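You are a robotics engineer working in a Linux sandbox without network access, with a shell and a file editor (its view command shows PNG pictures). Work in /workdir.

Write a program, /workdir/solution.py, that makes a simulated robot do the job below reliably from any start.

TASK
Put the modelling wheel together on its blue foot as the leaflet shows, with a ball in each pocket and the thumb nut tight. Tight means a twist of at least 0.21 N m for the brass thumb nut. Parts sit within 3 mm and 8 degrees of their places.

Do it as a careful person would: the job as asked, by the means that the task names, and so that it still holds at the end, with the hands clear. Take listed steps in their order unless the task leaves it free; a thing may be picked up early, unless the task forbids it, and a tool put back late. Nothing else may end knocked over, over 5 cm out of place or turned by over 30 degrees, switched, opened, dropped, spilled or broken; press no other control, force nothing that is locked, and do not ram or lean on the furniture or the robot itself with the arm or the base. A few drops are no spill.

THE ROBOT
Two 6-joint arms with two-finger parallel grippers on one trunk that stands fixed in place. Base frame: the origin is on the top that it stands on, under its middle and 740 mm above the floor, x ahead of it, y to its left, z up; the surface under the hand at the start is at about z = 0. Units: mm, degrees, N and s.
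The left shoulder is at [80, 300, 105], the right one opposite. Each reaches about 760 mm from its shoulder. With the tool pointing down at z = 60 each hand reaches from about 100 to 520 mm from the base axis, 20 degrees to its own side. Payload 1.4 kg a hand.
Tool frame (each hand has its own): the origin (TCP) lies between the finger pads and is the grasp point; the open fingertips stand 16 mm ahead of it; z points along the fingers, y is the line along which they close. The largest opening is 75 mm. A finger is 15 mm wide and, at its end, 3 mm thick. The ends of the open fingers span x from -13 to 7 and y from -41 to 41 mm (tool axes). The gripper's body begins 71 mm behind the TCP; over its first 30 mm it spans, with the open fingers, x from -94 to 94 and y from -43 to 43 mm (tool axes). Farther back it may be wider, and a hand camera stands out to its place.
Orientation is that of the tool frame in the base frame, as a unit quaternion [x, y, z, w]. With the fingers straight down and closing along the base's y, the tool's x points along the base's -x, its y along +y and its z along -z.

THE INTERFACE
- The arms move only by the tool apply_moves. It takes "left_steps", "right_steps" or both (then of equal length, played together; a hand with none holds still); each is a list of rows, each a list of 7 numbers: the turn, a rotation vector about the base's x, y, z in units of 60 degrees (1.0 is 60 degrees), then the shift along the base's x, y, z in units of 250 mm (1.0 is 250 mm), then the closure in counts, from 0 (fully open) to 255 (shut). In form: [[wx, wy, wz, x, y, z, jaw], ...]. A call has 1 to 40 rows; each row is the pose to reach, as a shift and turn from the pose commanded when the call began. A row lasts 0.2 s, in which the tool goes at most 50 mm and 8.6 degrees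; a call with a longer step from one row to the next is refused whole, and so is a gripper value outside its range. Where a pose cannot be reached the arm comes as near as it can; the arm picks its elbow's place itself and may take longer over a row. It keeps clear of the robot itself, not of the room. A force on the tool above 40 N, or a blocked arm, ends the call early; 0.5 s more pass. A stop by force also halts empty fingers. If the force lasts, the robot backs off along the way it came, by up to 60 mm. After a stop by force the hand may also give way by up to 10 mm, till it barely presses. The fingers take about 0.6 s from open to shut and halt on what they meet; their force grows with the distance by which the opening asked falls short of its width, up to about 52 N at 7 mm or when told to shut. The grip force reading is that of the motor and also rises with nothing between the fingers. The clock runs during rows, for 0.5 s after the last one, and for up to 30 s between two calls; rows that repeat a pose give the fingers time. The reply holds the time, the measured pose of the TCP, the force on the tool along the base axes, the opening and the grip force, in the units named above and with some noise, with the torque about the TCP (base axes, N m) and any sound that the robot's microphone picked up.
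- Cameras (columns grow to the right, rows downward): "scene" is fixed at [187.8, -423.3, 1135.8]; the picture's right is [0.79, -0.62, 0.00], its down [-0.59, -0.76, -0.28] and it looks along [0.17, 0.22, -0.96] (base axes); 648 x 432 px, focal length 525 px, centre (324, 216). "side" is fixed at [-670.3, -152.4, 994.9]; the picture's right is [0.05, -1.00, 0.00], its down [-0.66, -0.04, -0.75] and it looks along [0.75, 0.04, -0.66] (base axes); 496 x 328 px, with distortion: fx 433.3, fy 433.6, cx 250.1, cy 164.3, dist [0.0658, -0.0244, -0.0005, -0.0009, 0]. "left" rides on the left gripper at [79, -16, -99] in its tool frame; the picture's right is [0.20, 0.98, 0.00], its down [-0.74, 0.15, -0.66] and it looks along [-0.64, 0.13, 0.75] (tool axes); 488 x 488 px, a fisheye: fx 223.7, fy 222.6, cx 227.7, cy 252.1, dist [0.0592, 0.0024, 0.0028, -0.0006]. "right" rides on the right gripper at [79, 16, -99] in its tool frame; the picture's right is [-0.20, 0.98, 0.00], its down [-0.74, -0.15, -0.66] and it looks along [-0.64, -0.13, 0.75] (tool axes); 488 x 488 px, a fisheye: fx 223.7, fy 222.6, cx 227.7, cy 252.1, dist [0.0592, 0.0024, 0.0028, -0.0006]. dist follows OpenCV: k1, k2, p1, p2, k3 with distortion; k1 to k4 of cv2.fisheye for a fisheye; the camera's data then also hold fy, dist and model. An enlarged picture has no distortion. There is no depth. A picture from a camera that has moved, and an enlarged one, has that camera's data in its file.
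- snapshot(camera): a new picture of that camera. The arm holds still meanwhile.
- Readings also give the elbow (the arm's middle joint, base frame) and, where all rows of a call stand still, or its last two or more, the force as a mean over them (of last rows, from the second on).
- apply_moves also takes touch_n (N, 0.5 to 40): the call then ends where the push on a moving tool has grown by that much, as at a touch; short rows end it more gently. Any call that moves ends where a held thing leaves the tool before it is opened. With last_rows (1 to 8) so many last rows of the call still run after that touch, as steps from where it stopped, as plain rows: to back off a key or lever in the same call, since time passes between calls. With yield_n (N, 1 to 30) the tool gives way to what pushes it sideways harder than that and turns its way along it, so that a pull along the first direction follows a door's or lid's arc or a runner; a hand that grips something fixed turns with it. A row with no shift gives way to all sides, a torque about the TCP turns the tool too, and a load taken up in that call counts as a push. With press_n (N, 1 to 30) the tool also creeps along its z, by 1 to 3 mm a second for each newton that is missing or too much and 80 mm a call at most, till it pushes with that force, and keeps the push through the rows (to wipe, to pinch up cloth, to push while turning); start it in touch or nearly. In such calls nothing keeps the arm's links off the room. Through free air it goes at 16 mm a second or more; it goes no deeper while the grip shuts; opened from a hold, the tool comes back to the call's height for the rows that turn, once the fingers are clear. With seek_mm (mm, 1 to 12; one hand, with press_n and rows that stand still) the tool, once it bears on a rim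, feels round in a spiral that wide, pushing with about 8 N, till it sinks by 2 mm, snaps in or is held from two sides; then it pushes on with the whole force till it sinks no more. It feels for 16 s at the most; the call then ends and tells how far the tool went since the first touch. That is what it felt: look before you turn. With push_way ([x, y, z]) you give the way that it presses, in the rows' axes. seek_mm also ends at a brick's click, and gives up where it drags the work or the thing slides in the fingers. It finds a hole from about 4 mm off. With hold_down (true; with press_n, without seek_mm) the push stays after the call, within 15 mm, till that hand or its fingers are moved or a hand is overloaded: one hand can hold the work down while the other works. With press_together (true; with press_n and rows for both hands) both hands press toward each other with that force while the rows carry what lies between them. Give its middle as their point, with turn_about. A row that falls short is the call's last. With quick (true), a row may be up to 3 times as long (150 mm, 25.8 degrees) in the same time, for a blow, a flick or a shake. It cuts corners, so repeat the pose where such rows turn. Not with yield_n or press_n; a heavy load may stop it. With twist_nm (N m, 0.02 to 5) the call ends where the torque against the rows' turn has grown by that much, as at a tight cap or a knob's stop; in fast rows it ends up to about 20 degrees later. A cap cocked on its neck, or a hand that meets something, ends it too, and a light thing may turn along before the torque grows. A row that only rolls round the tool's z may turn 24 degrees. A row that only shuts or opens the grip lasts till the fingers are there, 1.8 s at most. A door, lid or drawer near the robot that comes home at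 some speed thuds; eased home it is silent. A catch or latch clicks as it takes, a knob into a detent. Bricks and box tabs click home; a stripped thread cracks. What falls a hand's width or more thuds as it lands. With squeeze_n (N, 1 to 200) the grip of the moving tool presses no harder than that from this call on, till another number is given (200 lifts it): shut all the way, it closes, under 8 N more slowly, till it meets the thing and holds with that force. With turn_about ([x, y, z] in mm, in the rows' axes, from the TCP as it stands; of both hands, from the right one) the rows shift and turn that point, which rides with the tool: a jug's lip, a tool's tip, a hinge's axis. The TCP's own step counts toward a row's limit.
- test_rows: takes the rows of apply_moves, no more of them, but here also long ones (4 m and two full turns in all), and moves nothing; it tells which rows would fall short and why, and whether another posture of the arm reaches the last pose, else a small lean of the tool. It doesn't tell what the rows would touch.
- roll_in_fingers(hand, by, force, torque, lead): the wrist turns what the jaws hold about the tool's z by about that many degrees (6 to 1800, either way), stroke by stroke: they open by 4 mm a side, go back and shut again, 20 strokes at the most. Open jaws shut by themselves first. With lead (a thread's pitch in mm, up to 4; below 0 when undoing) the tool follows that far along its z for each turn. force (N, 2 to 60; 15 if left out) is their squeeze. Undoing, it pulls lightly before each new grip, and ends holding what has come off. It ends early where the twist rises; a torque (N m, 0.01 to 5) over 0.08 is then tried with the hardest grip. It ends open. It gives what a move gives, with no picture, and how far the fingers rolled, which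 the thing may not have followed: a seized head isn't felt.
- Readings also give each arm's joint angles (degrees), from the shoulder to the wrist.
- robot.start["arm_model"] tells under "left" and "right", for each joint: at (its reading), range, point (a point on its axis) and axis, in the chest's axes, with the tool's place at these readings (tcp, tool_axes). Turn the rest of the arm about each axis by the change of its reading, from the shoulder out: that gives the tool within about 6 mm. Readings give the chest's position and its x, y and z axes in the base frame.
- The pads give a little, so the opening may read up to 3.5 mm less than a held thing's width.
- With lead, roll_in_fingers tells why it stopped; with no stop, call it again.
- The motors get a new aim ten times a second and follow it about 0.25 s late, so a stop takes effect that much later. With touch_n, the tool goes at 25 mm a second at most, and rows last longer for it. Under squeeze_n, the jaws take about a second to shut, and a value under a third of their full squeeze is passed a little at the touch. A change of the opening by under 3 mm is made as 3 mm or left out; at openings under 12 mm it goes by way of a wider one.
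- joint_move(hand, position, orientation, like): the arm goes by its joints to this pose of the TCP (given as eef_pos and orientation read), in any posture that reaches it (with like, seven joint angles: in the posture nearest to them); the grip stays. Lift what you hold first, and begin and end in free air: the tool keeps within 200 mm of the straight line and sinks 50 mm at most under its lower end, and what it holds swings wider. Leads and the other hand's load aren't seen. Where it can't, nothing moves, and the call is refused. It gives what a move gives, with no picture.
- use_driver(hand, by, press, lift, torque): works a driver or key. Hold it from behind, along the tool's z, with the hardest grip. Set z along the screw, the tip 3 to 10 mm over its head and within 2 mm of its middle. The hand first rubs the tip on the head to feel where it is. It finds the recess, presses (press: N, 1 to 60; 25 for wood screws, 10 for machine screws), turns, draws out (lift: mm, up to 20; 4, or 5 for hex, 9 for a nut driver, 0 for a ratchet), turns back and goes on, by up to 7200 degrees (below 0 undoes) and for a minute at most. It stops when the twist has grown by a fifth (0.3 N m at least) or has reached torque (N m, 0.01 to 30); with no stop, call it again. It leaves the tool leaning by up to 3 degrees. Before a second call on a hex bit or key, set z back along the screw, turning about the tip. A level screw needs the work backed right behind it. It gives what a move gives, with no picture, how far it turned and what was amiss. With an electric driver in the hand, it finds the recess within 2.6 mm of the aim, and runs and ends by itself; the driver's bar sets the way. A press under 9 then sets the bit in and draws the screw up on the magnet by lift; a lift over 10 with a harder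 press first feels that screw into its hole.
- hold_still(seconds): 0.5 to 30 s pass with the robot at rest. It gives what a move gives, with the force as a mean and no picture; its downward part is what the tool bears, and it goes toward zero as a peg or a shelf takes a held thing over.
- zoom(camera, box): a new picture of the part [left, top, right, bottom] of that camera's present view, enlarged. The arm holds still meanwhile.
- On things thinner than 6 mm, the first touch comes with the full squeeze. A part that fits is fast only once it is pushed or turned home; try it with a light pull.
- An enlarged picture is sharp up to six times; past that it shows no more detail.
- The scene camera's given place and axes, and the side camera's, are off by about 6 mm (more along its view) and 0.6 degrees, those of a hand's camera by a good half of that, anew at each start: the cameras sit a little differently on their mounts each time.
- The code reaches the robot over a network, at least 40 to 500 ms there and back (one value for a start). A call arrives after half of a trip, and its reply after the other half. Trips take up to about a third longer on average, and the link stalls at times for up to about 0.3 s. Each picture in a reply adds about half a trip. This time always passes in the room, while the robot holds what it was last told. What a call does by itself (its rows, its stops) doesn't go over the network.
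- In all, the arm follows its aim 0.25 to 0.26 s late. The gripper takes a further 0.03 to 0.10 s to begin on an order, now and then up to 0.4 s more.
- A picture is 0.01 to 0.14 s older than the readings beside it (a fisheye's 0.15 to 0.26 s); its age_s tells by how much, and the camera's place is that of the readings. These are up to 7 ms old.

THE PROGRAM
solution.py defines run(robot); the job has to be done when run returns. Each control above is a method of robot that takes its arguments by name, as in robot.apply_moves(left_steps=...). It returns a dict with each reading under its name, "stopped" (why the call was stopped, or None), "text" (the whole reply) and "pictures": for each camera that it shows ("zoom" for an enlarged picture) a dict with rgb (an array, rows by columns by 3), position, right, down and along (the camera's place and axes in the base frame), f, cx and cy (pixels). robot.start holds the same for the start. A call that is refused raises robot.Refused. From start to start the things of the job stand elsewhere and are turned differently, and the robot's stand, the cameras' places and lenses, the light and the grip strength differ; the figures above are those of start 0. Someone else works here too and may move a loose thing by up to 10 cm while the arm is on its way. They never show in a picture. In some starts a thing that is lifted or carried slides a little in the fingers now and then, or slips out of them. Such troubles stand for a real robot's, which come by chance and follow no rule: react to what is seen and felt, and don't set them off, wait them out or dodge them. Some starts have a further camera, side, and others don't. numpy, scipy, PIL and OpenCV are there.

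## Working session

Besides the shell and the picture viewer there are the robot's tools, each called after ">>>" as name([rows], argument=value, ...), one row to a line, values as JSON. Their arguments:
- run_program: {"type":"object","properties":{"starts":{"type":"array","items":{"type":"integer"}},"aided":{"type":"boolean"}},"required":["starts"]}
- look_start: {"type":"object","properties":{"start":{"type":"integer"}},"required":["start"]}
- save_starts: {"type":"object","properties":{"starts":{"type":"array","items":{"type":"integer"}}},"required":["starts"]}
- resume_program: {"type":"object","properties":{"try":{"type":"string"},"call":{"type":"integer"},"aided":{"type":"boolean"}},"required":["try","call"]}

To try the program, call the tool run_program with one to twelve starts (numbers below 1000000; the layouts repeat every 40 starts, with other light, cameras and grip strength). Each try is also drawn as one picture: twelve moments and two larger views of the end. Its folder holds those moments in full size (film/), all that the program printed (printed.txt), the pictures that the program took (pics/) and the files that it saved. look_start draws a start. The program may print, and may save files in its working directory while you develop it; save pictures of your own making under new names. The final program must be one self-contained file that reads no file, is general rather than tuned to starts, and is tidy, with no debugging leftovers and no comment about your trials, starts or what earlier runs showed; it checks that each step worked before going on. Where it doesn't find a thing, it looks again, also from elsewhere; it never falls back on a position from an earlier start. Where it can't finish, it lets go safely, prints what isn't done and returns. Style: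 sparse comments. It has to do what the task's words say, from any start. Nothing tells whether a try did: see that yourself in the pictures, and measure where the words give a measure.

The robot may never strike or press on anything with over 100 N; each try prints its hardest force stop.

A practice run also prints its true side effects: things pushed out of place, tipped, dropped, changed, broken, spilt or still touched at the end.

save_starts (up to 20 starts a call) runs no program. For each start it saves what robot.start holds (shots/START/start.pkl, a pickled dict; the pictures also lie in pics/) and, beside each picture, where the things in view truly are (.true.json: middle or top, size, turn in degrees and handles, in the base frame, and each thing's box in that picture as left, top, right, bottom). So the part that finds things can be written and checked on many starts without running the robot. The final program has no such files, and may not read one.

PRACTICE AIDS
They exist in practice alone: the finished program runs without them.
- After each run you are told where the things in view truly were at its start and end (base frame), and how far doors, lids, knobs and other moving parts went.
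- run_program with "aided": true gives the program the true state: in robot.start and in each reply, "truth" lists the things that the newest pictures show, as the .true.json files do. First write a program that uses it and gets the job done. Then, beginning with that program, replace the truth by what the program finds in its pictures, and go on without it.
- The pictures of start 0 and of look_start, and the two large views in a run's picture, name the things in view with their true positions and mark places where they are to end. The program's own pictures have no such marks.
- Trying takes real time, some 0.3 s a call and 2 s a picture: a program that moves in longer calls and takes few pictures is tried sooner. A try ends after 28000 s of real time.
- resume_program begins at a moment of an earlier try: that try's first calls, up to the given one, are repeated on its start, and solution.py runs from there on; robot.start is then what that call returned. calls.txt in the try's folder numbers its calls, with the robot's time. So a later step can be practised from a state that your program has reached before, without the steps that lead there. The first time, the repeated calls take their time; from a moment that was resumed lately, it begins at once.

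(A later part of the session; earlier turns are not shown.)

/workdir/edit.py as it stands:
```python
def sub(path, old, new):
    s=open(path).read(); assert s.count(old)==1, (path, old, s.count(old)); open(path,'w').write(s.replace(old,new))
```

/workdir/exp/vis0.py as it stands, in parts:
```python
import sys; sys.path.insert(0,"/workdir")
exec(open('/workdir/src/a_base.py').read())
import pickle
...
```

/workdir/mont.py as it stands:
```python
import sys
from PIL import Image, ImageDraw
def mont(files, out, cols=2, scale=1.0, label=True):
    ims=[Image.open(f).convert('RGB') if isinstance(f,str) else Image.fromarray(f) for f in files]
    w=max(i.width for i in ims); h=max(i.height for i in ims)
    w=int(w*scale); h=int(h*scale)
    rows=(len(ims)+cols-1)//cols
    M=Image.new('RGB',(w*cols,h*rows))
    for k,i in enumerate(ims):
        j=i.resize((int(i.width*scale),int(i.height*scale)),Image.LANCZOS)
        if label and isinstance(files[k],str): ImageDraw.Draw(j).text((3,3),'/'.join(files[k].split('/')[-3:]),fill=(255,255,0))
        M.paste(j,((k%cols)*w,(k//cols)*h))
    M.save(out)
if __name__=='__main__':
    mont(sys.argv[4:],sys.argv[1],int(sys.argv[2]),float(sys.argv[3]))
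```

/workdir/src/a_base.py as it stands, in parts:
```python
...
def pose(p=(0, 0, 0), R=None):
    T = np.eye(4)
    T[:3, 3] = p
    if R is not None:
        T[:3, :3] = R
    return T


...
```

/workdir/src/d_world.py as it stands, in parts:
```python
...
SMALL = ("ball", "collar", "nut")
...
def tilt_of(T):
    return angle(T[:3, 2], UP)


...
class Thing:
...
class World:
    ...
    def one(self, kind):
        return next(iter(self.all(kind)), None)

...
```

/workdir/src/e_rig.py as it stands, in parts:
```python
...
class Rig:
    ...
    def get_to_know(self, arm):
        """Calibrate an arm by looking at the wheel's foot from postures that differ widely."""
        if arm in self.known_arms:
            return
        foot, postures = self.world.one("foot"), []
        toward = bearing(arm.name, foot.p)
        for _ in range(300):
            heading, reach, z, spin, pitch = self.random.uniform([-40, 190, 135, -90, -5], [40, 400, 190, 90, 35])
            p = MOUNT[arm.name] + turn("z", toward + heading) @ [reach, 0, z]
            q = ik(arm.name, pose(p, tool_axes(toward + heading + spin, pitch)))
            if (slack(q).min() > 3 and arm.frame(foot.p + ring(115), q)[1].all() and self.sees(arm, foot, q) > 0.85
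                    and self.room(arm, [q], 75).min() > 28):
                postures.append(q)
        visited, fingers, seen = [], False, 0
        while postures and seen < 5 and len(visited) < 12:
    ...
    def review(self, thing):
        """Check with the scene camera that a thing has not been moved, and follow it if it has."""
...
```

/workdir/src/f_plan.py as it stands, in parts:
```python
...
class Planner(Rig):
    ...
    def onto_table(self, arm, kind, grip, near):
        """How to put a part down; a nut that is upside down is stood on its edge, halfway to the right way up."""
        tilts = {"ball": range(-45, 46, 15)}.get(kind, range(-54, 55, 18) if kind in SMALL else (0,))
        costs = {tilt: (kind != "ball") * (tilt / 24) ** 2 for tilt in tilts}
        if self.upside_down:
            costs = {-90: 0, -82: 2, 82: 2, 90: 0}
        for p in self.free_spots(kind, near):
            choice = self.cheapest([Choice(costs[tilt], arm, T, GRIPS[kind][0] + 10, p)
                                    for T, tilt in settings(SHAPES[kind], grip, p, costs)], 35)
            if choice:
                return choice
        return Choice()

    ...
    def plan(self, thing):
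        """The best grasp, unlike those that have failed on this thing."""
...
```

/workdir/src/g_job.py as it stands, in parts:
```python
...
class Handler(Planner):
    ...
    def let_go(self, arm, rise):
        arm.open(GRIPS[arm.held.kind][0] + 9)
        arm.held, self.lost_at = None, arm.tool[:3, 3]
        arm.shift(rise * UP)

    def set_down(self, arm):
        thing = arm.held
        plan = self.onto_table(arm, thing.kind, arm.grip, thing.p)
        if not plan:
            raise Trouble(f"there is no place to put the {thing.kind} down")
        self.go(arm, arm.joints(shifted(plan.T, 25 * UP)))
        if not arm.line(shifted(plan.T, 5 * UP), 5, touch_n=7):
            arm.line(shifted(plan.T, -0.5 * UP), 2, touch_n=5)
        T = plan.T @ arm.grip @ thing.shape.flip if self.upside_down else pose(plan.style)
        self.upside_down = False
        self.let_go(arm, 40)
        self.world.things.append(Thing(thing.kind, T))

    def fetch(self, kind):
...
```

>>> run_program(starts=[40,3,45,48,10,13,54,55,16,57,19,46], aided=true)

```text
start 40: the program ran to its end; ended at 594 s after 325 calls; force stops 0; side effects: tt collar is still touched; picture: runs/026_start40/film.png
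truly, at the start (base frame, mm): brass ball cage middle [304.0, 71.0, 24.0], turned -45.0 degrees; steel ball middle [340.0, -77.0, 10.0], turned 160.0 degrees; steel ball middle [169.0, -83.0, 10.0], turned 144.0 degrees; steel ball middle [486.0, -21.0, 10.0], turned -29.0 degrees; steel ball middle [398.0, 5.0, 10.0], turned -108.0 degrees; steel ball middle [88.0, 131.0, 10.0], turned -120.0 degrees; steel ball middle [141.0, 205.0, 10.0], turned 101.0 degrees; aluminium turning plate middle [575.0, -229.0, 12.0], turned -78.0 degrees; steel collar middle [199.0, 195.0, 13.0], turned -134.0 degrees; round plywood top middle [689.0, -452.0, 48.0], turned 169.0 degrees; brass thumb nut middle [107.0, -114.0, 6.0], turned -71.0 degrees; iron wheel foot middle [361.0, -177.0, 44.0], turned -45.0 degrees; bearing board middle [244.0, 64.0, 13.0], turned -45.0 degrees; leaflet middle [560.0, 92.0, 133.0], turned -43.0 degrees
truly, at the end (base frame, mm): brass ball cage middle [361.0, -176.0, 32.0], turned -91.0 degrees; steel ball middle [405.0, -177.0, 32.0], turned 67.0 degrees; steel ball middle [339.0, -138.0, 32.0], turned 120.0 degrees; steel ball middle [382.0, -215.0, 32.0], turned -34.0 degrees; steel ball middle [383.0, -138.0, 32.0], turned -176.0 degrees; steel ball middle [338.0, -215.0, 32.0], turned 138.0 degrees; steel ball middle [317.0, -175.0, 32.0], turned -48.0 degrees; aluminium turning plate middle [361.0, -177.0, 54.0], turned -61.0 degrees; steel collar middle [96.0, -494.0, 149.0], turned 0.0 degrees; round plywood top middle [689.0, -452.0, 48.0], turned 169.0 degrees; brass thumb nut middle [107.0, -114.0, 6.0], turned -71.0 degrees; iron wheel foot middle [361.0, -177.0, 44.0], turned -45.0 degrees
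Not done: collar, nut, top (there is no place to put the collar down).
While clearing the right hand: there is no place to put the collar down
210:the collar is not where it was; 243:there is no place to put the colla; 252:there is no place to put the colla; 258:there is no place to put the colla; 264:there is no place to put the colla; 270:there is no place to put the colla; 276:there is no place to put the colla; 282:there is no place to put the colla; 288:there is no place to put the colla; 294:there is no place to put the colla; 300: real 909 cpu 236

start 3: the program ran to its end; ended at 878 s after 461 calls; force stops 0; side effects: none; picture: runs/026_start3/film.png
truly, at the start (base frame, mm): brass ball cage middle [339.0, 35.0, 24.0], turned -45.0 degrees; steel ball middle [273.0, 102.0, 24.0], turned -40.0 degrees; steel ball middle [185.0, 155.0, 10.0], turned -121.0 degrees; steel ball middle [571.0, -69.0, 10.0], turned 127.0 degrees; steel ball middle [95.0, 31.0, 10.0], turned 36.0 degrees; steel ball middle [398.0, -67.0, 10.0], turned 55.0 degrees; steel ball middle [169.0, -121.0, 10.0], turned -96.0 degrees; aluminium turning plate middle [484.0, -360.0, 12.0], turned 140.0 degrees; steel collar middle [466.0, -107.0, 5.0], turned 159.0 degrees; round plywood top middle [776.0, -403.0, 48.0], turned -141.0 degrees; brass thumb nut middle [260.0, 185.0, 14.0], turned 41.0 degrees; iron wheel foot middle [396.0, -212.0, 44.0], turned -45.0 degrees; bearing board middle [279.0, 28.0, 13.0], turned -45.0 degrees; leaflet middle [627.0, 78.0, 133.0], turned -40.0 degrees
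truly, at the end (base frame, mm): brass ball cage middle [396.0, -212.0, 32.0], turned -80.0 degrees; steel ball middle [368.0, -178.0, 32.0], turned -45.0 degrees; steel ball middle [352.0, -219.0, 32.0], turned 117.0 degrees; steel ball middle [411.0, -171.0, 32.0], turned 124.0 degrees; steel ball middle [380.0, -254.0, 32.0], turned 7.0 degrees; steel ball middle [439.0, -205.0, 32.0], turned 34.0 degrees; steel ball middle [423.0, -246.0, 32.0], turned 153.0 degrees; aluminium turning plate middle [396.0, -212.0, 54.0], turned 140.0 degrees; steel collar middle [396.0, -212.0, 70.0], turned 121.0 degrees; round plywood top middle [395.0, -212.0, 97.0], turned -108.0 degrees; brass thumb nut middle [396.0, -212.0, 81.0], turned 90.0 degrees
The wheel is assembled and the nut is tight.
261:the nut is not where it was; 414:the held thing left the tool; the  real 1025 cpu 157

start 45: the program ran to its end; ended at 673 s after 382 calls; force stops 0; side effects: none; picture: runs/026_start45/film.png
truly, at the start (base frame, mm): brass ball cage middle [369.0, -96.0, 24.0], turned 51.0 degrees; steel ball middle [270.0, -21.0, 24.0], turned -145.0 degrees; steel ball middle [431.0, -230.0, 10.0], turned -10.0 degrees; steel ball middle [288.0, 40.0, 24.0], turned 148.0 degrees; steel ball middle [238.0, 56.0, 24.0], turned -148.0 degrees; steel ball middle [144.0, 12.0, 10.0], turned -2.0 degrees; steel ball middle [53.0, -77.0, 10.0], turned -160.0 degrees; aluminium turning plate middle [546.0, -274.0, 12.0], turned 138.0 degrees; steel collar middle [311.0, -211.0, 5.0], turned 8.0 degrees; round plywood top middle [604.0, -542.0, 48.0], turned 80.0 degrees; brass thumb nut middle [315.0, 4.0, 20.0], turned -150.0 degrees; iron wheel foot middle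 [361.0, -318.0, 44.0], turned -45.0 degrees; bearing board middle [244.0, -78.0, 13.0], turned -45.0 degrees; leaflet middle [673.0, -130.0, 133.0], turned -47.0 degrees
truly, at the end (base frame, mm): brass ball cage middle [360.0, -318.0, 32.0], turned 8.0 degrees; steel ball middle [395.0, -291.0, 32.0], turned -138.0 degrees; steel ball middle [401.0, -335.0, 32.0], turned -11.0 degrees; steel ball middle [366.0, -362.0, 32.0], turned 75.0 degrees; steel ball middle [325.0, -345.0, 32.0], turned 117.0 degrees; steel ball middle [355.0, -274.0, 32.0], turned 176.0 degrees; aluminium turning plate middle [361.0, -318.0, 54.0], turned 124.0 degrees; steel collar middle [361.0, -318.0, 70.0], turned 27.0 degrees; round plywood top middle [362.0, -318.0, 97.0], turned 100.0 degrees; brass thumb nut middle [361.0, -318.0, 81.0], turned 126.0 degrees
The wheel is assembled and the nut is tight.
42:the held thing left the tool; the  real 885 cpu 112

start 48: the program ran to its end; ended at 786 s after 377 calls; force stops 0; side effects: none; picture: runs/026_start48/film.png
truly, at the start (base frame, mm): brass ball cage middle [367.0, 5.0, 24.0], turned -86.0 degrees; steel ball middle [156.0, -76.0, 10.0], turned 84.0 degrees; steel ball middle [451.0, -159.0, 10.0], turned 172.0 degrees; steel ball middle [281.0, -108.0, 10.0], turned -41.0 degrees; steel ball middle [244.0, 199.0, 10.0], turned 70.0 degrees; steel ball middle [405.0, -174.0, 10.0], turned 63.0 degrees; steel ball middle [428.0, -228.0, 10.0], turned 156.0 degrees; aluminium turning plate middle [251.0, -431.0, 12.0], turned -59.0 degrees; steel collar middle [344.0, -178.0, 5.0], turned 73.0 degrees; round plywood top middle [388.0, -710.0, 48.0], turned 52.0 degrees; brass thumb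 nut middle [232.0, 57.0, 20.0], turned -65.0 degrees; iron wheel foot middle [230.0, -230.0, 44.0], turned -90.0 degrees; leaflet middle [596.0, -149.0, 133.0], turned -94.0 degrees; bearing board middle [316.0, 39.0, 13.0], turned -86.0 degrees
truly, at the end (base frame, mm): brass ball cage middle [230.0, -230.0, 32.0], turned -126.0 degrees; steel ball middle [266.0, -256.0, 32.0], turned 41.0 degrees; steel ball middle [195.0, -204.0, 32.0], turned 179.0 degrees; steel ball middle [271.0, -213.0, 32.0], turned -68.0 degrees; steel ball middle [190.0, -248.0, 32.0], turned -67.0 degrees; steel ball middle [235.0, -187.0, 32.0], turned 65.0 degrees; steel ball middle [226.0, -274.0, 32.0], turned 153.0 degrees; aluminium turning plate middle [230.0, -230.0, 54.0], turned -28.0 degrees; steel collar middle [230.0, -230.0, 70.0], turned 51.0 degrees; round plywood top middle [231.0, -230.0, 97.0], turned 113.0 degrees; brass thumb nut middle [230.0, -230.0, 81.0], turned -124.0 degrees; iron wheel foot middle [230.0, -230.0, 44.0], turned -90.0 degrees
The wheel is assembled and the nut is tight.
 real 909 cpu 97

start 10: the program ran to its end; ended at 637 s after 382 calls; force stops 0; side effects: none; picture: runs/026_start10/film.png
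truly, at the start (base frame, mm): brass ball cage middle [222.0, 255.0, 24.0], turned 144.0 degrees; steel ball middle [404.0, -77.0, 10.0], turned 158.0 degrees; steel ball middle [421.0, -33.0, 10.0], turned -159.0 degrees; steel ball middle [480.0, -42.0, 10.0], turned -82.0 degrees; steel ball middle [159.0, -91.0, 10.0], turned 140.0 degrees; steel ball middle [255.0, -19.0, 24.0], turned -131.0 degrees; steel ball middle [122.0, -52.0, 10.0], turned -39.0 degrees; aluminium turning plate middle [518.0, -280.0, 12.0], turned -48.0 degrees; steel collar middle [392.0, 10.0, 5.0], turned -30.0 degrees; round plywood top middle [666.0, -488.0, 48.0], turned -4.0 degrees; brass thumb nut middle [324.0, 92.0, 20.0], turned -26.0 degrees; iron wheel foot middle [361.0, -177.0, 44.0], turned -45.0 degrees; bearing board middle [232.0, 112.0, 13.0], turned -44.0 degrees; leaflet middle [609.0, 83.0, 133.0], turned -45.0 degrees
truly, at the end (base frame, mm): brass ball cage middle [361.0, -177.0, 32.0], turned 85.0 degrees; steel ball middle [404.0, -181.0, 32.0], turned -178.0 degrees; steel ball middle [386.0, -141.0, 32.0], turned 180.0 degrees; steel ball middle [379.0, -217.0, 32.0], turned -124.0 degrees; steel ball middle [336.0, -213.0, 32.0], turned 51.0 degrees; steel ball middle [342.0, -137.0, 32.0], turned -165.0 degrees; steel ball middle [317.0, -173.0, 32.0], turned -117.0 degrees; aluminium turning plate middle [361.0, -177.0, 54.0], turned -43.0 degrees; steel collar middle [361.0, -177.0, 70.0], turned -73.0 degrees; round plywood top middle [362.0, -176.0, 97.0], turned 26.0 degrees; brass thumb nut middle [361.0, -177.0, 81.0], turned -96.0 degrees; bearing board middle [232.0, 112.0, 13.0], turned -44.0 degrees; iron wheel foot middle [361.0,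 -177.0, 44.0], turned -45.0 degrees
The wheel is assembled and the nut is tight.
 real 858 cpu 101

start 13: the program ran to its end; ended at 629 s after 372 calls; force stops 0; side effects: none; picture: runs/026_start13/film.png
truly, at the start (base frame, mm): brass ball cage middle [413.0, 50.0, 24.0], turned -97.0 degrees; steel ball middle [327.0, 248.0, 10.0], turned -16.0 degrees; steel ball middle [298.0, 14.0, 24.0], turned -94.0 degrees; steel ball middle [397.0, -69.0, 10.0], turned 121.0 degrees; steel ball middle [405.0, -214.0, 10.0], turned -174.0 degrees; steel ball middle [197.0, 29.0, 10.0], turned -11.0 degrees; steel ball middle [320.0, 64.0, 24.0], turned 33.0 degrees; aluminium turning plate middle [332.0, -355.0, 12.0], turned 175.0 degrees; steel collar middle [118.0, 114.0, 5.0], turned 21.0 degrees; round plywood top middle [353.0, -597.0, 48.0], turned 11.0 degrees; brass thumb nut middle [452.0, 164.0, 20.0], turned -134.0 degrees; iron wheel foot middle [280.0, -180.0, 44.0], turned -90.0 degrees; bearing board middle [371.0, 93.0, 13.0], turned -97.0 degrees; leaflet middle [627.0, -238.0, 133.0], turned -89.0 degrees
truly, at the end (base frame, mm): brass ball cage middle [280.0, -180.0, 32.0], turned -111.0 degrees; steel ball middle [246.0, -208.0, 32.0], turned -41.0 degrees; steel ball middle [273.0, -136.0, 32.0], turned -114.0 degrees; steel ball middle [322.0, -196.0, 32.0], turned 101.0 degrees; steel ball middle [315.0, -152.0, 32.0], turned -159.0 degrees; steel ball middle [287.0, -224.0, 32.0], turned -48.0 degrees; steel ball middle [240.0, -164.0, 32.0], turned 32.0 degrees; aluminium turning plate middle [280.0, -180.0, 54.0], turned -136.0 degrees; steel collar middle [280.0, -180.0, 70.0], turned -49.0 degrees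; round plywood top middle [281.0, -179.0, 97.0], turned 84.0 degrees; brass thumb nut middle [280.0, -180.0, 81.0], turned -178.0 degrees; iron wheel foot middle [280.0, -180.0, 44.0], turned -90.0 degrees; lid middle [260.0, 880.0, 106.0], turned -90.0 degrees; clay slip tub middle [260.0, 880.0, 54.0], turned -90.0 degrees; bearing board middle [371.0, 93.0, 13.0], turned -97.0 degrees
The wheel is assembled and the nut is tight.
176:the plate is not where it was real 842 cpu 102

start 54: the program ran to its end; ended at 711 s after 376 calls; force stops 0; side effects: none; picture: runs/026_start54/film.png
truly, at the start (base frame, mm): brass ball cage middle [418.0, 50.0, 24.0], turned -93.0 degrees; steel ball middle [259.0, -74.0, 10.0], turned -164.0 degrees; steel ball middle [331.0, 2.0, 24.0], turned 92.0 degrees; steel ball middle [306.0, -61.0, 10.0], turned 144.0 degrees; steel ball middle [213.0, 160.0, 10.0], turned -9.0 degrees; steel ball middle [427.0, -38.0, 10.0], turned -170.0 degrees; steel ball middle [205.0, 102.0, 10.0], turned 161.0 degrees; aluminium turning plate middle [295.0, -348.0, 12.0], turned -178.0 degrees; steel collar middle [456.0, -135.0, 5.0], turned 66.0 degrees; round plywood top middle [398.0, -595.0, 48.0], turned -89.0 degrees; brass thumb nut middle [193.0, 4.0, 6.0], turned -5.0 degrees; iron wheel foot middle [280.0, -180.0, 44.0], turned -90.0 degrees; leaflet middle [621.0, -203.0, 133.0], turned -88.0 degrees; bearing board middle [373.0, 90.0, 13.0], turned -93.0 degrees
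truly, at the end (base frame, mm): brass ball cage middle [280.0, -180.0, 32.0], turned -111.0 degrees; steel ball middle [315.0, -153.0, 32.0], turned -179.0 degrees; steel ball middle [274.0, -137.0, 32.0], turned 108.0 degrees; steel ball middle [321.0, -196.0, 32.0], turned 138.0 degrees; steel ball middle [246.0, -207.0, 32.0], turned -83.0 degrees; steel ball middle [287.0, -224.0, 32.0], turned 95.0 degrees; steel ball middle [240.0, -164.0, 32.0], turned 176.0 degrees; aluminium turning plate middle [280.0, -180.0, 54.0], turned -152.0 degrees; steel collar middle [280.0, -180.0, 70.0], turned 39.0 degrees; round plywood top middle [280.0, -179.0, 97.0], turned -15.0 degrees; brass thumb nut middle [280.0, -180.0, 81.0], turned -67.0 degrees; clay slip tub middle [260.0, 880.0, 54.0], turned -90.0 degrees
The wheel is assembled and the nut is tight.
 real 904 cpu 92

start 55: the program ran to its end; ended at 775 s after 408 calls; force stops 0; side effects: none; picture: runs/026_start55/film.png
truly, at the start (base frame, mm): brass ball cage middle [433.0, 202.0, 16.0], turned -32.0 degrees; steel ball middle [344.0, -63.0, 10.0], turned -28.0 degrees; steel ball middle [461.0, 41.0, 24.0], turned 3.0 degrees; steel ball middle [462.0, -32.0, 24.0], turned -156.0 degrees; steel ball middle [285.0, 221.0, 10.0], turned 38.0 degrees; steel ball middle [498.0, -37.0, 10.0], turned -91.0 degrees; steel ball middle [229.0, -4.0, 10.0], turned 7.0 degrees; aluminium turning plate middle [243.0, -407.0, 12.0], turned -78.0 degrees; steel collar middle [455.0, -177.0, 5.0], turned 23.0 degrees; round plywood top middle [416.0, -642.0, 48.0], turned -115.0 degrees; brass thumb nut middle [158.0, 50.0, 6.0], turned 90.0 degrees; iron wheel foot middle [280.0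, -180.0, 44.0], turned -90.0 degrees; bearing board middle [368.0, 72.0, 13.0], turned -90.0 degrees; leaflet middle [638.0, -167.0, 133.0], turned -88.0 degrees
truly, at the end (base frame, mm): brass ball cage middle [280.0, -180.0, 32.0], turned -156.0 degrees; steel ball middle [323.0, -184.0, 32.0], turned -107.0 degrees; steel ball middle [254.0, -216.0, 32.0], turned -72.0 degrees; steel ball middle [298.0, -220.0, 32.0], turned 166.0 degrees; steel ball middle [237.0, -176.0, 32.0], turned -59.0 degrees; steel ball middle [263.0, -140.0, 32.0], turned -88.0 degrees; steel ball middle [306.0, -145.0, 32.0], turned 43.0 degrees; aluminium turning plate middle [280.0, -180.0, 54.0], turned -32.0 degrees; steel collar middle [280.0, -180.0, 70.0], turned 22.0 degrees; round plywood top middle [280.0, -180.0, 97.0], turned -39.0 degrees; brass thumb nut middle [280.0, -180.0, 81.0], turned 25.0 degrees; lid middle [260.0, 880.0, 106.0], turned -90.0 degrees
The wheel is assembled and the nut is tight.
 real 965 cpu 124

start 16: the program ran to its end; ended at 713 s after 378 calls; force stops 0; side effects: none; picture: runs/026_start16/film.png
truly, at the start (base frame, mm): brass ball cage middle [359.0, 62.0, 24.0], turned -89.0 degrees; steel ball middle [247.0, 64.0, 10.0], turned -133.0 degrees; steel ball middle [177.0, -16.0, 10.0], turned 15.0 degrees; steel ball middle [463.0, -64.0, 10.0], turned -104.0 degrees; steel ball middle [392.0, -230.0, 10.0], turned 30.0 degrees; steel ball middle [442.0, -166.0, 10.0], turned -109.0 degrees; steel ball middle [419.0, -72.0, 10.0], turned 43.0 degrees; aluminium turning plate middle [409.0, -365.0, 12.0], turned -17.0 degrees; steel collar middle [352.0, 267.0, 5.0], turned 63.0 degrees; round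 plywood top middle [297.0, -655.0, 48.0], turned 103.0 degrees; brass thumb nut middle [171.0, 110.0, 6.0], turned -25.0 degrees; iron wheel foot middle [280.0, -180.0, 44.0], turned -90.0 degrees; bearing board middle [376.0, 56.0, 13.0], turned -88.0 degrees; leaflet middle [622.0, -86.0, 133.0], turned -89.0 degrees
truly, at the end (base frame, mm): brass ball cage middle [280.0, -180.0, 32.0], turned -110.0 degrees; steel ball middle [246.0, -208.0, 32.0], turned 90.0 degrees; steel ball middle [287.0, -224.0, 32.0], turned -49.0 degrees; steel ball middle [240.0, -165.0, 32.0], turned -127.0 degrees; steel ball middle [314.0, -152.0, 32.0], turned 23.0 degrees; steel ball middle [321.0, -196.0, 32.0], turned -96.0 degrees; steel ball middle [273.0, -137.0, 32.0], turned -8.0 degrees; aluminium turning plate middle [280.0, -180.0, 54.0], turned 14.0 degrees; steel collar middle [280.0, -180.0, 70.0], turned 10.0 degrees; round plywood top middle [280.0, -180.0, 97.0], turned -173.0 degrees; brass thumb nut middle [280.0, -180.0, 81.0], turned -157.0 degrees; iron wheel foot middle [280.0, -180.0, 44.0], turned -90.0 degrees; lid middle [260.0, 880.0, 106.0], turned -90.0 degrees; clay slip tub middle [260.0, 880.0, 54.0], turned -90.0 degrees
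The wheel is assembled and the nut is tight.
227:the nut is not where it was real 901 cpu 114

start 57: the program ran to its end; ended at 756 s after 407 calls; force stops 0; side effects: none; picture: runs/026_start57/film.png
truly, at the start (base frame, mm): brass ball cage middle [344.0, 163.0, 22.0], turned -125.0 degrees; steel ball middle [217.0, 186.0, 10.0], turned 172.0 degrees; steel ball middle [320.0, 33.0, 24.0], turned 57.0 degrees; steel ball middle [463.0, -112.0, 10.0], turned -167.0 degrees; steel ball middle [550.0, -89.0, 10.0], turned -3.0 degrees; steel ball middle [300.0, -114.0, 10.0], turned 61.0 degrees; steel ball middle [411.0, -122.0, 10.0], turned -49.0 degrees; aluminium turning plate middle [503.0, -402.0, 12.0], turned 54.0 degrees; steel collar middle [253.0, 91.0, 19.0], turned 65.0 degrees; round plywood top middle [824.0, -384.0, 48.0], turned -166.0 degrees; brass thumb nut middle [200.0, -150.0, 6.0], turned 152.0 degrees; iron wheel foot middle [396.0, -212.0, 44.0], turned -45.0 degrees; bearing board middle [285.0, 44.0, 13.0], turned -46.0 degrees; leaflet middle [715.0, 13.0, 133.0], turned -44.0 degrees
truly, at the end (base frame, mm): brass ball cage middle [396.0, -212.0, 32.0], turned -170.0 degrees; steel ball middle [362.0, -240.0, 32.0], turned 145.0 degrees; steel ball middle [355.0, -197.0, 32.0], turned -41.0 degrees; steel ball middle [437.0, -228.0, 32.0], turned 166.0 degrees; steel ball middle [404.0, -256.0, 32.0], turned -32.0 degrees; steel ball middle [388.0, -169.0, 32.0], turned 151.0 degrees; steel ball middle [429.0, -184.0, 32.0], turned -118.0 degrees; aluminium turning plate middle [396.0, -212.0, 54.0], turned 76.0 degrees; steel collar middle [396.0, -212.0, 70.0], turned 37.0 degrees;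 round plywood top middle [397.0, -212.0, 97.0], turned -119.0 degrees; brass thumb nut middle [396.0, -212.0, 81.0], turned 101.0 degrees; iron wheel foot middle [396.0, -212.0, 44.0], turned -45.0 degrees
The wheel is assembled and the nut is tight.
205:the collar is not where it was real 971 cpu 128

start 19: the program ran to its end; ended at 653 s after 370 calls; force stops 0; side effects: none; picture: runs/026_start19/film.png
truly, at the start (base frame, mm): brass ball cage middle [304.0, 71.0, 24.0], turned -45.0 degrees; steel ball middle [273.0, -25.0, 24.0], turned -70.0 degrees; steel ball middle [119.0, 96.0, 24.0], turned -110.0 degrees; steel ball middle [414.0, -35.0, 10.0], turned -138.0 degrees; steel ball middle [356.0, -3.0, 10.0], turned 65.0 degrees; steel ball middle [535.0, -132.0, 10.0], turned 172.0 degrees; steel ball middle [235.0, -120.0, 10.0], turned -76.0 degrees; aluminium turning plate middle [420.0, -457.0, 12.0], turned -18.0 degrees; steel collar middle [457.0, 11.0, 5.0], turned 179.0 degrees; round plywood top middle [761.0, -189.0, 48.0], turned -43.0 degrees; brass thumb nut middle [239.0, 266.0, 6.0], turned 153.0 degrees; iron wheel foot middle [361.0, -177.0, 44.0], turned -45.0 degrees; bearing board middle [244.0, 64.0, 13.0], turned -45.0 degrees; leaflet middle [598.0, 119.0, 133.0], turned -44.0 degrees
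truly, at the end (base frame, mm): brass ball cage middle [361.0, -177.0, 32.0], turned -95.0 degrees; steel ball middle [343.0, -136.0, 32.0], turned -79.0 degrees; steel ball middle [318.0, -173.0, 32.0], turned 154.0 degrees; steel ball middle [386.0, -141.0, 32.0], turned -149.0 degrees; steel ball middle [379.0, -217.0, 32.0], turned 122.0 degrees; steel ball middle [335.0, -213.0, 32.0], turned 139.0 degrees; steel ball middle [405.0, -181.0, 32.0], turned -61.0 degrees; aluminium turning plate middle [361.0, -176.0, 54.0], turned 18.0 degrees; steel collar middle [361.0, -177.0, 70.0], turned 129.0 degrees; round plywood top middle [361.0, -177.0, 97.0], turned -26.0 degrees; brass thumb nut middle [361.0, -177.0, 81.0], turned 78.0 degrees; bearing board middle [244.0, 64.0, 13.0], turned -45.0 degrees
The wheel is assembled and the nut is tight.
 real 891 cpu 103

start 46: the program ran to its end; ended at 777 s after 397 calls; force stops 0; side effects: none; picture: runs/026_start46/film.png
truly, at the start (base frame, mm): brass ball cage middle [415.0, 35.0, 24.0], turned -90.0 degrees; steel ball middle [212.0, 103.0, 10.0], turned -55.0 degrees; steel ball middle [495.0, -90.0, 10.0], turned 172.0 degrees; steel ball middle [214.0, -3.0, 10.0], turned -132.0 degrees; steel ball middle [437.0, 183.0, 24.0], turned 14.0 degrees; steel ball middle [435.0, -180.0, 10.0], turned 123.0 degrees; steel ball middle [279.0, 309.0, 10.0], turned -41.0 degrees; aluminium turning plate middle [235.0, -376.0, 12.0], turned 105.0 degrees; steel collar middle [314.0, 256.0, 5.0], turned 104.0 degrees; round plywood top middle [514.0, -505.0, 48.0], turned -46.0 degrees; brass thumb nut middle [159.0, -55.0, 6.0], turned 71.0 degrees; iron wheel foot middle [280.0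, -180.0, 44.0], turned -90.0 degrees; bearing board middle [368.0, 72.0, 13.0], turned -90.0 degrees; leaflet middle [651.0, -91.0, 133.0], turned -90.0 degrees
truly, at the end (base frame, mm): brass ball cage middle [280.0, -180.0, 32.0], turned -111.0 degrees; steel ball middle [287.0, -224.0, 32.0], turned -126.0 degrees; steel ball middle [273.0, -137.0, 32.0], turned 148.0 degrees; steel ball middle [321.0, -196.0, 32.0], turned 167.0 degrees; steel ball middle [239.0, -164.0, 32.0], turned -160.0 degrees; steel ball middle [314.0, -153.0, 32.0], turned 114.0 degrees; steel ball middle [246.0, -208.0, 32.0], turned -164.0 degrees; aluminium turning plate middle [280.0, -180.0, 54.0], turned 137.0 degrees; steel collar middle [280.0, -180.0, 70.0], turned 52.0 degrees; round plywood top middle [280.0, -181.0, 97.0], turned 0.0 degrees; brass thumb nut middle [280.0, -180.0, 81.0], turned 13.0 degrees; lid middle [260.0, 880.0, 106.0], turned -90.0 degrees; clay slip tub middle [260.0, 880.0, 54.0], turned -90.0 degrees
The wheel is assembled and the nut is tight.
 real 983 cpu 139
```

```bash
cd /workdir; f(){ awk -F'[][]' -v a=$2 -v b=$3 '$2>=a && $2<=b' runs/$1/log.txt | cut -c1-190; }; f 026_start40 200 252 | grep -v "note scene \(board\|foot\|top\|nut\)"; grep collar runs/026_start40/log.txt | head -3 | cut -c1-170; ls runs/026_start40 | grep -E "^v02[0-5]"
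```

```text
[200] note left foot q 0.85 seen 1.0 shift [ 9.6 -7.4 23.2] tilt 3.77 mark [ 351.5 -174.8   -0. ] local [0.  0.2 0.1] 0.11
[201]    . l 19 [  38.3 -139.7  -47.6] 99  p [301.2  16.1 140.3] F [-0.9  0.2 -1.1] tz 0.04 w 46.0 g 0.1 t 375.6 
[202] note left foot q 0.87 seen 1.0 shift [-8.6  2.5 -4.5] tilt 1.05 mark [ 337.5 -176.9    0. ] local [-0.3 -0.  -0. ] 0.05
[203]    . l 25 [-167.1   71.6   34.4] 99  p [133.4  88.1 175.1] F [0.9 0.4 1. ] tz -0.01 w 46.0 g 0.0 t 381.7 
[204] note left foot q 0.88 seen 1.0 shift [-2.4 -3.1  0.6] tilt 0.72 mark [ 335.9 -176.6    0. ] local [-0.6 -0.5 -0.2] 0.05
[205]    . l 18 [-75.9  -0.6   2.3] 99  p [ 59.   88.2 176.7] F [ 0.6 -0.6  1. ] tz 0.02 w 46.0 g 0.1 t 386.4 
[206] note left foot q 0.85 seen 1.0 shift [ 0.9 -1.4  0.2] tilt 0.24 mark [ 337.3 -176.4    0. ] local [ 0.4 -0.3  0.1] 0.07
[207]    . l 9 [118.1  38.8  -1.3] 99  p [178.  126.6 176.5] F [-0.3  0.2 -0.6] tz 0.02 w 46.0 g 0.0 t 389.2 
[208] note left foot q 0.86 seen 1.0 shift [ 3.3  1.8 -0.5] tilt 0.13 mark [ 337.  -176.4    0. ] local [ 1.8  1.4 -0.3] 0.04
[208] calib left [ 0.5 -0.2 -1.4] [ 0.2 -0.8  0.   0.   0.  -0.1  3.9  0.4  1.1  0.   0.   0.1  0.4  1.5 -0. ] [0.4 0.4 0.1] [-0.2 -0.2  0.8] mount [-1.6  2.2  2.1]
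[208] PLAN collar [200.1 185.9  12.8] left 15.54 (0, np.int64(-96)) 44 [-39.7  -0.6  40.  -37.6  -0.1   2.5] cpu 8.65
[209]    . l 17 [  32.6   51.9 -105. ] 99  p [207.9 178.3  71.5] F [0.5 0.1 0.2] tz -0.03 w 46.0 g 0.2 t 402.4 
[210] WEAK collar 0.25 0.31 1.0
[210] TROUBLE the collar is not where it was
[211]    . l 7 [ 0.3  0.4 42.3] 99  p [209.5 178.3 112. ] F [-0.4 -0.2 -0.2] tz 0.01 w 46.0 g 0.0 t 405.7 
[212]    . l 40 [-192.8  337.1  127.5] 99  p [ 16.2 515.1 241.6] F [ 0.7 -0.4  0.5] tz 0.02 w 46.0 g 0.0 t 420.3 
[213]    . l 7 [  8.6 -18.5 -81.5] 99  p [ 24.7 496.3 160.4] F [-0.4 -0.1  0.4] tz 0.03 w 46.0 g 0.1 t 422.2 
[215] WEAK foot 0.27 0.27 1.0
[219] spindle scene collar q 0.34 b 0.09 seen 1.0 off [ 4.1 -6.8 13.9] tilt 0.04
[226] note scene collar q 0.68 seen 1.0 shift [0. 0. 0.] tilt 28.98 mark [200.6 190.6   5.7] local [-0.  0. -0.] 28.98
[226] PLAN collar [200.6 190.6   5.7] right 4.14 (3.5, 38) 44 [ 78.1  38.7 -12.7 -51.4  -0.  -55.8] cpu 4.49
[227]    . r 37 [106.9 689.4 -79.7] 105  p [200.6 193.4  81.2] F [ 0.5 -1.9 -0.4] tz 0.02 w 43.5 g 0.0 t 445.2 
[228] note right collar q 0.72 seen 1.0 shift [-4.   0.1  6.1] tilt 90.62 mark [196.6 190.7  11.8] local [-0.  0.  0.] 90.62
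[228] PLAN collar [196.6 190.7  11.8] right 26.48 (3.5, np.int64(-96)) 37 [ 70.8  39.4 -12.1 -43.    0.4 109.4] cpu 11.15
[229]    . r 37 [-10.    3.1  -8.9] 105  p [190.3 194.4  70.9] F [-0.6 -1.6 -0.8] tz -0.01 w 43.5 g 0.0 t 465.8 
[230]    . r 2 [0. 0. 0.] 129  p [191.  195.7  70.8] F [-0.8 -0.9 -0.8] tz -0.01 w 36.5 g 0.1 t 466.9 
[231] note right collar q 0.69 seen 1.0 shift [ 2.7 -0.8  1.1] tilt 89.63 mark [199.3 189.9  12.9] local [-0. -0.  0.] 89.63
[231] PLAN collar [199.3 189.9  12.9] right 18.52 (3.5, 108) 37 [ 76.1  42.1 -18.8 -45.2  -8.7 -64.5] cpu 14.56
[232]    . r 38 [7.3 5.1 4.2] 129  p [199.5 199.9  76.7] F [-1.1 -1.6  0.6] tz 0.0 w 36.5 g 0.0 t 491.2 
[233] note right collar q 0.7 seen 1.0 shift [-4.2  1.3 -0.7] tilt 89.88 mark [195.1 191.2  12.2] local [-0.  0.  0.] 89.88
[233] PLAN collar [195.1 191.2  12.2] right 22.31 (3.5, 108) 37 [ 76.7  42.3 -18.9 -45.2  -8.3 -64.1] cpu 12.75
[234]    . r 5 [-5.4  2.2 -2.4] 129  p [193.8 201.9  71.7] F [1.1 1.1 0.5] tz -0.02 w 36.5 g 0.1 t 506.8 
[235] note right collar q 0.67 seen 1.0 shift [ 0.5 -0.2  0.7] tilt 88.31 mark [195.7 191.   13. ] local [-0.  0.  0.] 88.31
[236]    . r 3 [  0.9  -0.1 -23.5] 129  p [194.9 202.4  49.2] F [-0.4  1.6  0.3] tz -0.01 w 36.5 g 0.1 t 509.0 
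[237] note right collar q 0.8 seen 1.0 shift [ 2.2 -0.5 -1.4] tilt 90.36 mark [197.9 190.6  11.6] local [-0.  0.  0.] 90.36
[238]    . r 2 [ 1.8 -0.9 -2.7] 129  p [195.9 203.3  47.7] F [ 0. -2.  0.] tz -0.01 w 36.5 g 0.1 t 511.0 
[239]    . r 2 [ 0.8 -1.8 -1.2] 129  p [196.4 201.3  46.7] F [-0.8 -0.8 -0.7] tz 0.01 w 36.5 g 0.2 t 512.0 
[240]    . r 6 [  0.3   0.2 -23.1] 129 {'touch_n': 10} p [196.2 201.6  23.3] F [-0.7 -1.5  0.1] tz -0.03 w 36.5 g 0.0 t 513.7 
[241]    . r 3 [0. 0. 0.] 255 {'squeeze_n': 200} p [196.6 201.   22.7] F [0.  0.4 1.2] tz 0.04 w 26.5 g 51.6 t 515.1 
[242]    . r 5 [ 0.1  0.  30. ] 255  p [196.9 199.9  49. ] F [ 0.2 -0.1 -1. ] tz 0.0 w 26.5 g 51.9 t 516.7 
[243] TRUE collar [198. 194.  38.] tilt 90
[243] grip collar q 1.0 seen 0.57 d [-2.6 -0.1 -0.8] [-0.1  0.  -0.2]
[243] TROUBLE there is no place to put the collar down
[244]    . r 3 [0. 0. 0.] 255 {'squeeze_n': 200} p [196.9 200.1  49.5] F [ 0.7 -0.7 -0.5] tz 0.05 w 26.5 g 52.7 t 520.1 
[245]    . r 11 [ 0.2 -0.1 74. ] 255  p [197.1 200.8 127. ] F [ 0.  -2.4 -1.8] tz -0.02 w 26.5 g 52.3 t 522.8 
[246]    . r 40 [ -25.1 -710.8   39.3] 255  p [ 174.3 -511.2  164.7] F [ 0.8 -0.4  0.7] tz 0.01 w 26.5 g 51.8 t 531.6 
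[247]    . r 6 [-77.3  13.   -8.3] 255  p [  96.1 -498.3  156.9] F [ 0.1 -0.2 -0.2] tz 0.02 w 26.5 g 51.9 t 533.3 
[252] grip collar q 0.98 seen 0.58 d [-0.2 -0.   0.1] [0.  0.2 0.1]
[252] TROUBLE there is no place to put the collar down
[17] note scene collar q 0.78 seen 0.85 shift [0. 0. 0.] tilt 56.99 mark [201.7 175.9  10.6] local [ 0. -0.  0.] 56.98
[192] CHECKPOINT collar
[192] PLAN collar [201.8 183.5  13.4] right 7.06 (0, 66) 44 [ 78.1  45.8 -27.1 -35.9  -2.  -64.3] cpu 8.66
v0200_070_foot.jpg
v0202_071_foot.jpg
v0204_072_foot.jpg
v0206_073_foot.jpg
v0208_074_foot.jpg
v0210_075_weak.jpg
v0214_076_board.jpg
v0215_077_weak.jpg
v0216_078_foot.jpg
v0217_079_top.jpg
v0218_080_nut.jpg
v0219_081_spindle.jpg
v0226_082_collar.jpg
v0228_083_collar.jpg
v0231_084_collar.jpg
v0233_085_collar.jpg
v0235_086_collar.jpg
v0237_087_collar.jpg
v0243_088_held.jpg
v0248_089_board.jpg
v0249_090_foot.jpg
v0250_091_top.jpg
v0251_092_nut.jpg
v0252_093_held.jpg
v0254_094_board.jpg
v0255_095_foot.jpg
v0256_096_top.jpg
v0257_097_nut.jpg
v0258_098_held.jpg
```

```bash
cd /workdir; cd runs/026_start40 && python ../../mont.py /tmp/m.png 4 0.7 v0210*.jpg v0215*.jpg v0226*.jpg v0228*.jpg v0231*.jpg v0233*.jpg v0237*.jpg v0243*.jpg; awk -F'[][]' '$2>=190 && $2<=218' log.txt | grep -E "note|calib" | cut -c1-150; grep calib log.txt | head -1
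```

```text
[195] note right collar q 0.84 seen 1.0 shift [-1.7  2.3 -0.5] tilt 90.43 mark [200.1 185.9  12.8] local [-0.  0. -0.] 90.43
[200] note left foot q 0.85 seen 1.0 shift [ 9.6 -7.4 23.2] tilt 3.77 mark [ 351.5 -174.8   -0. ] local [0.  0.2 0.1] 0.11
[202] note left foot q 0.87 seen 1.0 shift [-8.6  2.5 -4.5] tilt 1.05 mark [ 337.5 -176.9    0. ] local [-0.3 -0.  -0. ] 0.05
[204] note left foot q 0.88 seen 1.0 shift [-2.4 -3.1  0.6] tilt 0.72 mark [ 335.9 -176.6    0. ] local [-0.6 -0.5 -0.2] 0.05
[206] note left foot q 0.85 seen 1.0 shift [ 0.9 -1.4  0.2] tilt 0.24 mark [ 337.3 -176.4    0. ] local [ 0.4 -0.3  0.1] 0.07
[208] note left foot q 0.86 seen 1.0 shift [ 3.3  1.8 -0.5] tilt 0.13 mark [ 337.  -176.4    0. ] local [ 1.8  1.4 -0.3] 0.04
[208] calib left [ 0.5 -0.2 -1.4] [ 0.2 -0.8  0.   0.   0.  -0.1  3.9  0.4  1.1  0.   0.   0.1  0.4  1.5 -0. ] [0.4 0.4 0.1] [-0.2 -0.2  0.8] mount [-
[214] note scene board q 1.0 seen 1.0 shift [-0.   0.2 -2.3] tilt 0.67 mark [243.6  59.9  -0. ] local [ 0.   0.1 -0.3] 0.12
[216] note scene foot q 0.93 seen 1.0 shift [23.5 -3.2 -1.2] tilt 0.24 mark [ 357.  -178.5   -0. ] local [ 0.   0.  -0.2] 0.04
[217] note scene top q 0.97 seen 1.0 shift [-0.   0.1 -0.2] tilt 0.28 mark [ 685.5 -452.7   -0. ] local [-0.  0. -0.] 0.12
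[218] note scene nut q 0.93 seen 1.0 shift [-0.1  0.1 -0.3] tilt 0.07 mark [ 104.7 -116.4    0. ] local [-0.  0. -0.] 0.01
[29] calib right [-0.7 -9.   0.7] [ 0.  -0.2 -0.2 -0.1 -0.4 -0.3 -0.7  0.4  2.6  0.   0.   0.1  0.3  1.6  0. ] [-0.1  0.9 -0.1] [-0.  -0.2  1.9] mount [ 0.8  1.5 -0.6]
```

View /tmp/m.png

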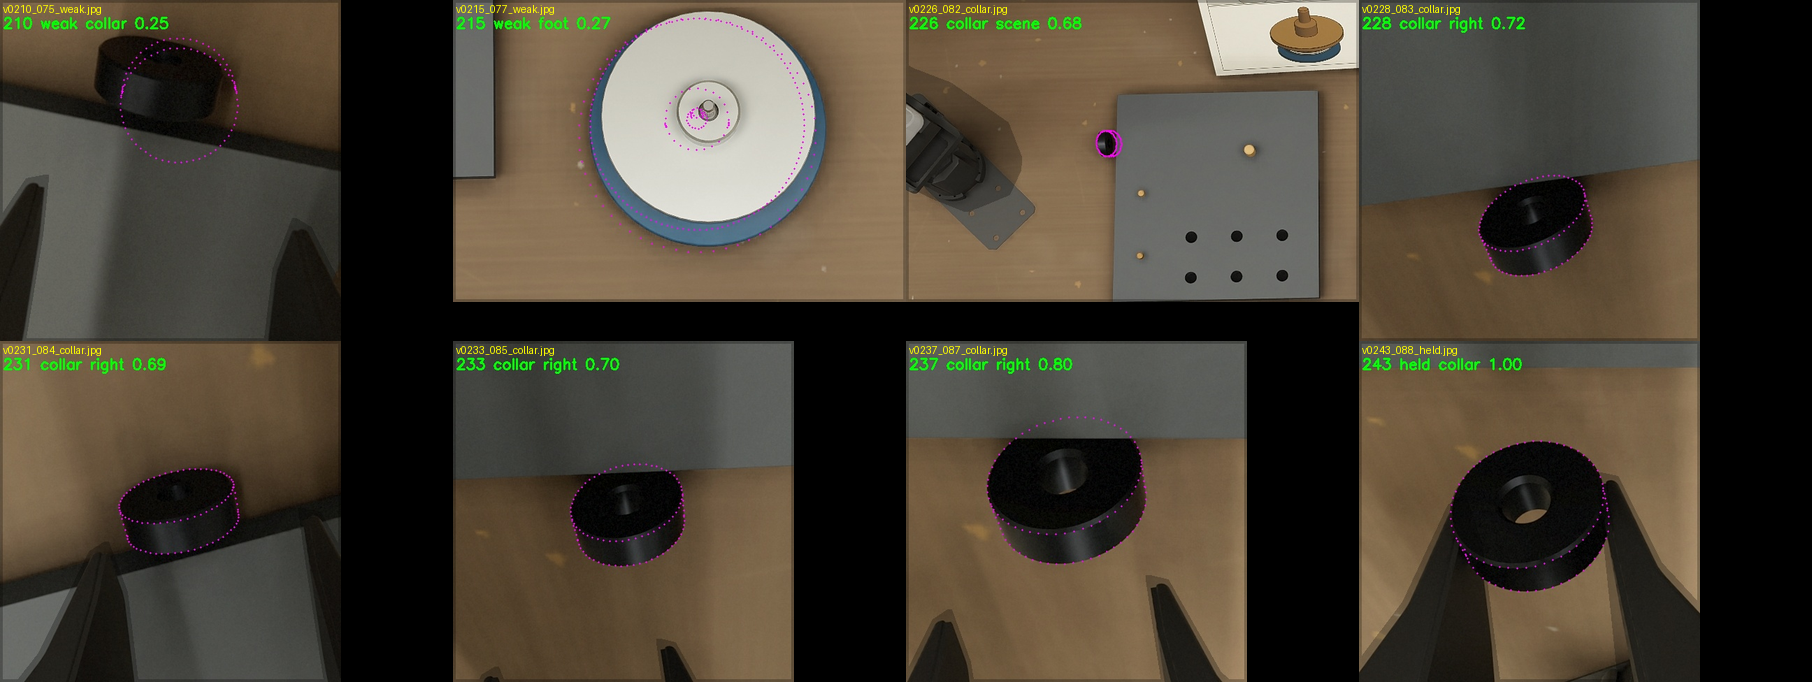

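```bash
cd /workdir && cat > ed1.py <<'E'
from edit import sub
a,d,e,g,c,f='src/a_base.py','src/d_world.py','src/e_rig.py','src/g_job.py','src/c_arm.py','src/f_plan.py'
sub(e,'''        foot, postures = self.world.one("foot"), []
''','''        foot, postures = self.world.one("foot"), []
        self.review(foot)
''')
sub(f,'''        """How to put a part down; a nut that is upside down is stood on its edge, halfway to the right way up."""
        tilts = {"ball": range(-45, 46, 15)}.get(kind, range(-54, 55, 18) if kind in SMALL else (0,))
        costs = {tilt: (kind != "ball") * (tilt / 24) ** 2 for tilt in tilts}
''','''        """How to put a part down. A ring may be tilted so that it settles flat, or else stood on its edge,
        which for a nut that is upside down is halfway to the right way up."""
        tilts = (0, 15, 30, 45) + (54, 62, 90) * (kind != "ball") if kind in SMALL else (0,)
        costs = {side * tilt: (kind != "ball") * (tilt / 24) ** 2 for tilt in tilts for side in (1, -1)}
''')
sub(g,'''        T = plan.T @ arm.grip @ thing.shape.flip if self.upside_down else pose(plan.style)
        self.upside_down = False
        self.let_go(arm, 40)
        self.world.things.append(Thing(thing.kind, T))
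''','''        T = plan.T @ arm.grip @ (thing.shape.flip if self.upside_down else pose())
        self.upside_down = False
        self.world.things.append(Thing(thing.kind, T if 75 < tilt_of(T) and not thing.shape.sphere else pose(plan.style)))
        self.let_go(arm, 40)
''')
E
python ed1.py; for s in 3 13 16 57; do echo == $s; grep -E "TROUBLE|TRUE (nut|collar|plate|top|cage)|WEAK" runs/026_start$s/log.txt | cut -c1-110; done; grep -E "nut" runs/026_start3/log.txt | grep -v spindle | cut -c1-150
```

```text
== 3
[261] WEAK nut 0.22 0.31 1.0
[261] TROUBLE the nut is not where it was
[264] WEAK foot 0.32 0.32 1.0
[267] WEAK top 0.68 0.68 1.0
[293] TRUE nut [101. -67.   6.] tilt 0
[414] TROUBLE stopped in row 9 (right hand): the held thing left the tool; the commanded pose is now the measu
[417] TRUE top [ 753. -399.   48.] tilt 0
[417] WEAK foot 0.66 0.66 1.0
[419] WEAK top 0.35 0.35 1.0
[433] TRUE top [ 689. -392.   48.] tilt 0
[444] TRUE top [ 682. -390.   63.] tilt 2
== 13
[176] TRUE plate [ 251. -389.   12.] tilt 0
[176] WEAK plate 0.0 0.0 0.0
[176] TROUBLE the plate is not where it was
== 16
[227] WEAK nut 0.58 0.89 1.0
[227] TROUBLE the nut is not where it was
[241] WEAK nut 0.7 0.94 1.0
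[243] WEAK nut 0.67 0.94 1.0
== 57
[205] TRUE collar [203.  44.  19.] tilt 0
[205] WEAK collar 0.01 0.1 1.0
[205] TROUBLE the collar is not where it was
[372] TRUE top [ 760. -370.   48.] tilt 0
[381] TRUE top [ 697. -364.   48.] tilt 0
[391] TRUE top [ 692. -363.   69.] tilt 2
[18] note scene nut q 0.68 seen 1.0 shift [0. 0. 0.] tilt 93.71 mark [284.6 207.6  15.6] local [ 0. -0. -0.] 93.71
[246] CHECKPOINT nut
[246] PLAN nut [276.8 200.3  18.2] left 10.61 (0.5, np.int64(-44)) 46.6 [ -3.2 -34.6  70.6 -74.3  35.1  35.3] cpu 11.18
[259] PLAN nut [276.8 200.3  18.2] left 10.8 (0.5, np.int64(-44)) 46.6 [ -3.1 -34.5  71.6 -77.3  37.4  31.4] cpu 8.54
[261] WEAK nut 0.22 0.31 1.0
[261] TROUBLE the nut is not where it was
[274] note scene nut q 0.75 seen 1.0 shift [ 7.9 -9.1 -0.3] tilt 88.46 mark [273.  198.3  15.1] local [ 0. -0.  0.] 88.46
[274] PLAN nut [273.  198.3  15.1] right 11.68 (0.5, 96) 46.6 [ 71.2  51.3 -36.4 -28.8   0.9 -59.6] cpu 12.63
[278] note right nut q 0.8 seen 1.0 shift [ 0.2  0.1 -1. ] tilt 89.53 mark [273.1 198.4  14.1] local [ 0. -0.  0.] 89.53
[280] note right nut q 0.82 seen 1.0 shift [-1.5  0.9  0.2] tilt 89.72 mark [271.6 199.3  14.3] local [-0. -0.  0.] 89.72
[285] grip nut q 1.0 seen 0.65 d [ 0.6 -0.1 -1.9] [-0.  -0.5 -0.4]
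[290] PLAN nut [120. -40.   0.] right 0.11 (0.5, 8) 46.6 [ 75.2   2.6  35.7 -42.9  -0.7   1. ] cpu 2.67
[293] TRUE nut [101. -67.   6.] tilt 0
[293] note right nut q 0.9 seen 1.0 shift [-8.4 -8.4  0. ] tilt 0.02 mark [111.6 -48.4   0. ] local [ 0.  0. -0.] 0.0
[293] PLAN nut [111.6 -48.4   0. ] right 0.11 (0.5, 8) 46.6 [ 76.5   0.4  37.9 -42.9  -0.5   2.3] cpu 2.71
[295] note right nut q 0.95 seen 1.0 shift [-0.5 -0.1  0.3] tilt 0.02 mark [111.4 -48.4   0. ] local [-0.2  0.   0.1] 0.01
[297] note right nut q 0.94 seen 1.0 shift [1.1 0.  0.2] tilt 0.01 mark [111.8 -48.4   0. ] local [ 0.7  0.1 -0. ] 0.01
[304] grip nut q 0.96 seen 0.66 d [-0.8  0.  -1.7] [-0.4  0.1  0.1]
[307] grip nut q 0.99 seen 0.66 d [ 0.1  0.1 -0.2] [-0.1  0.   0. ]
[311] grip nut q 0.95 seen 0.66 d [-0.2 -0.   0.2] [ 0.  -0.1  0. ]
```

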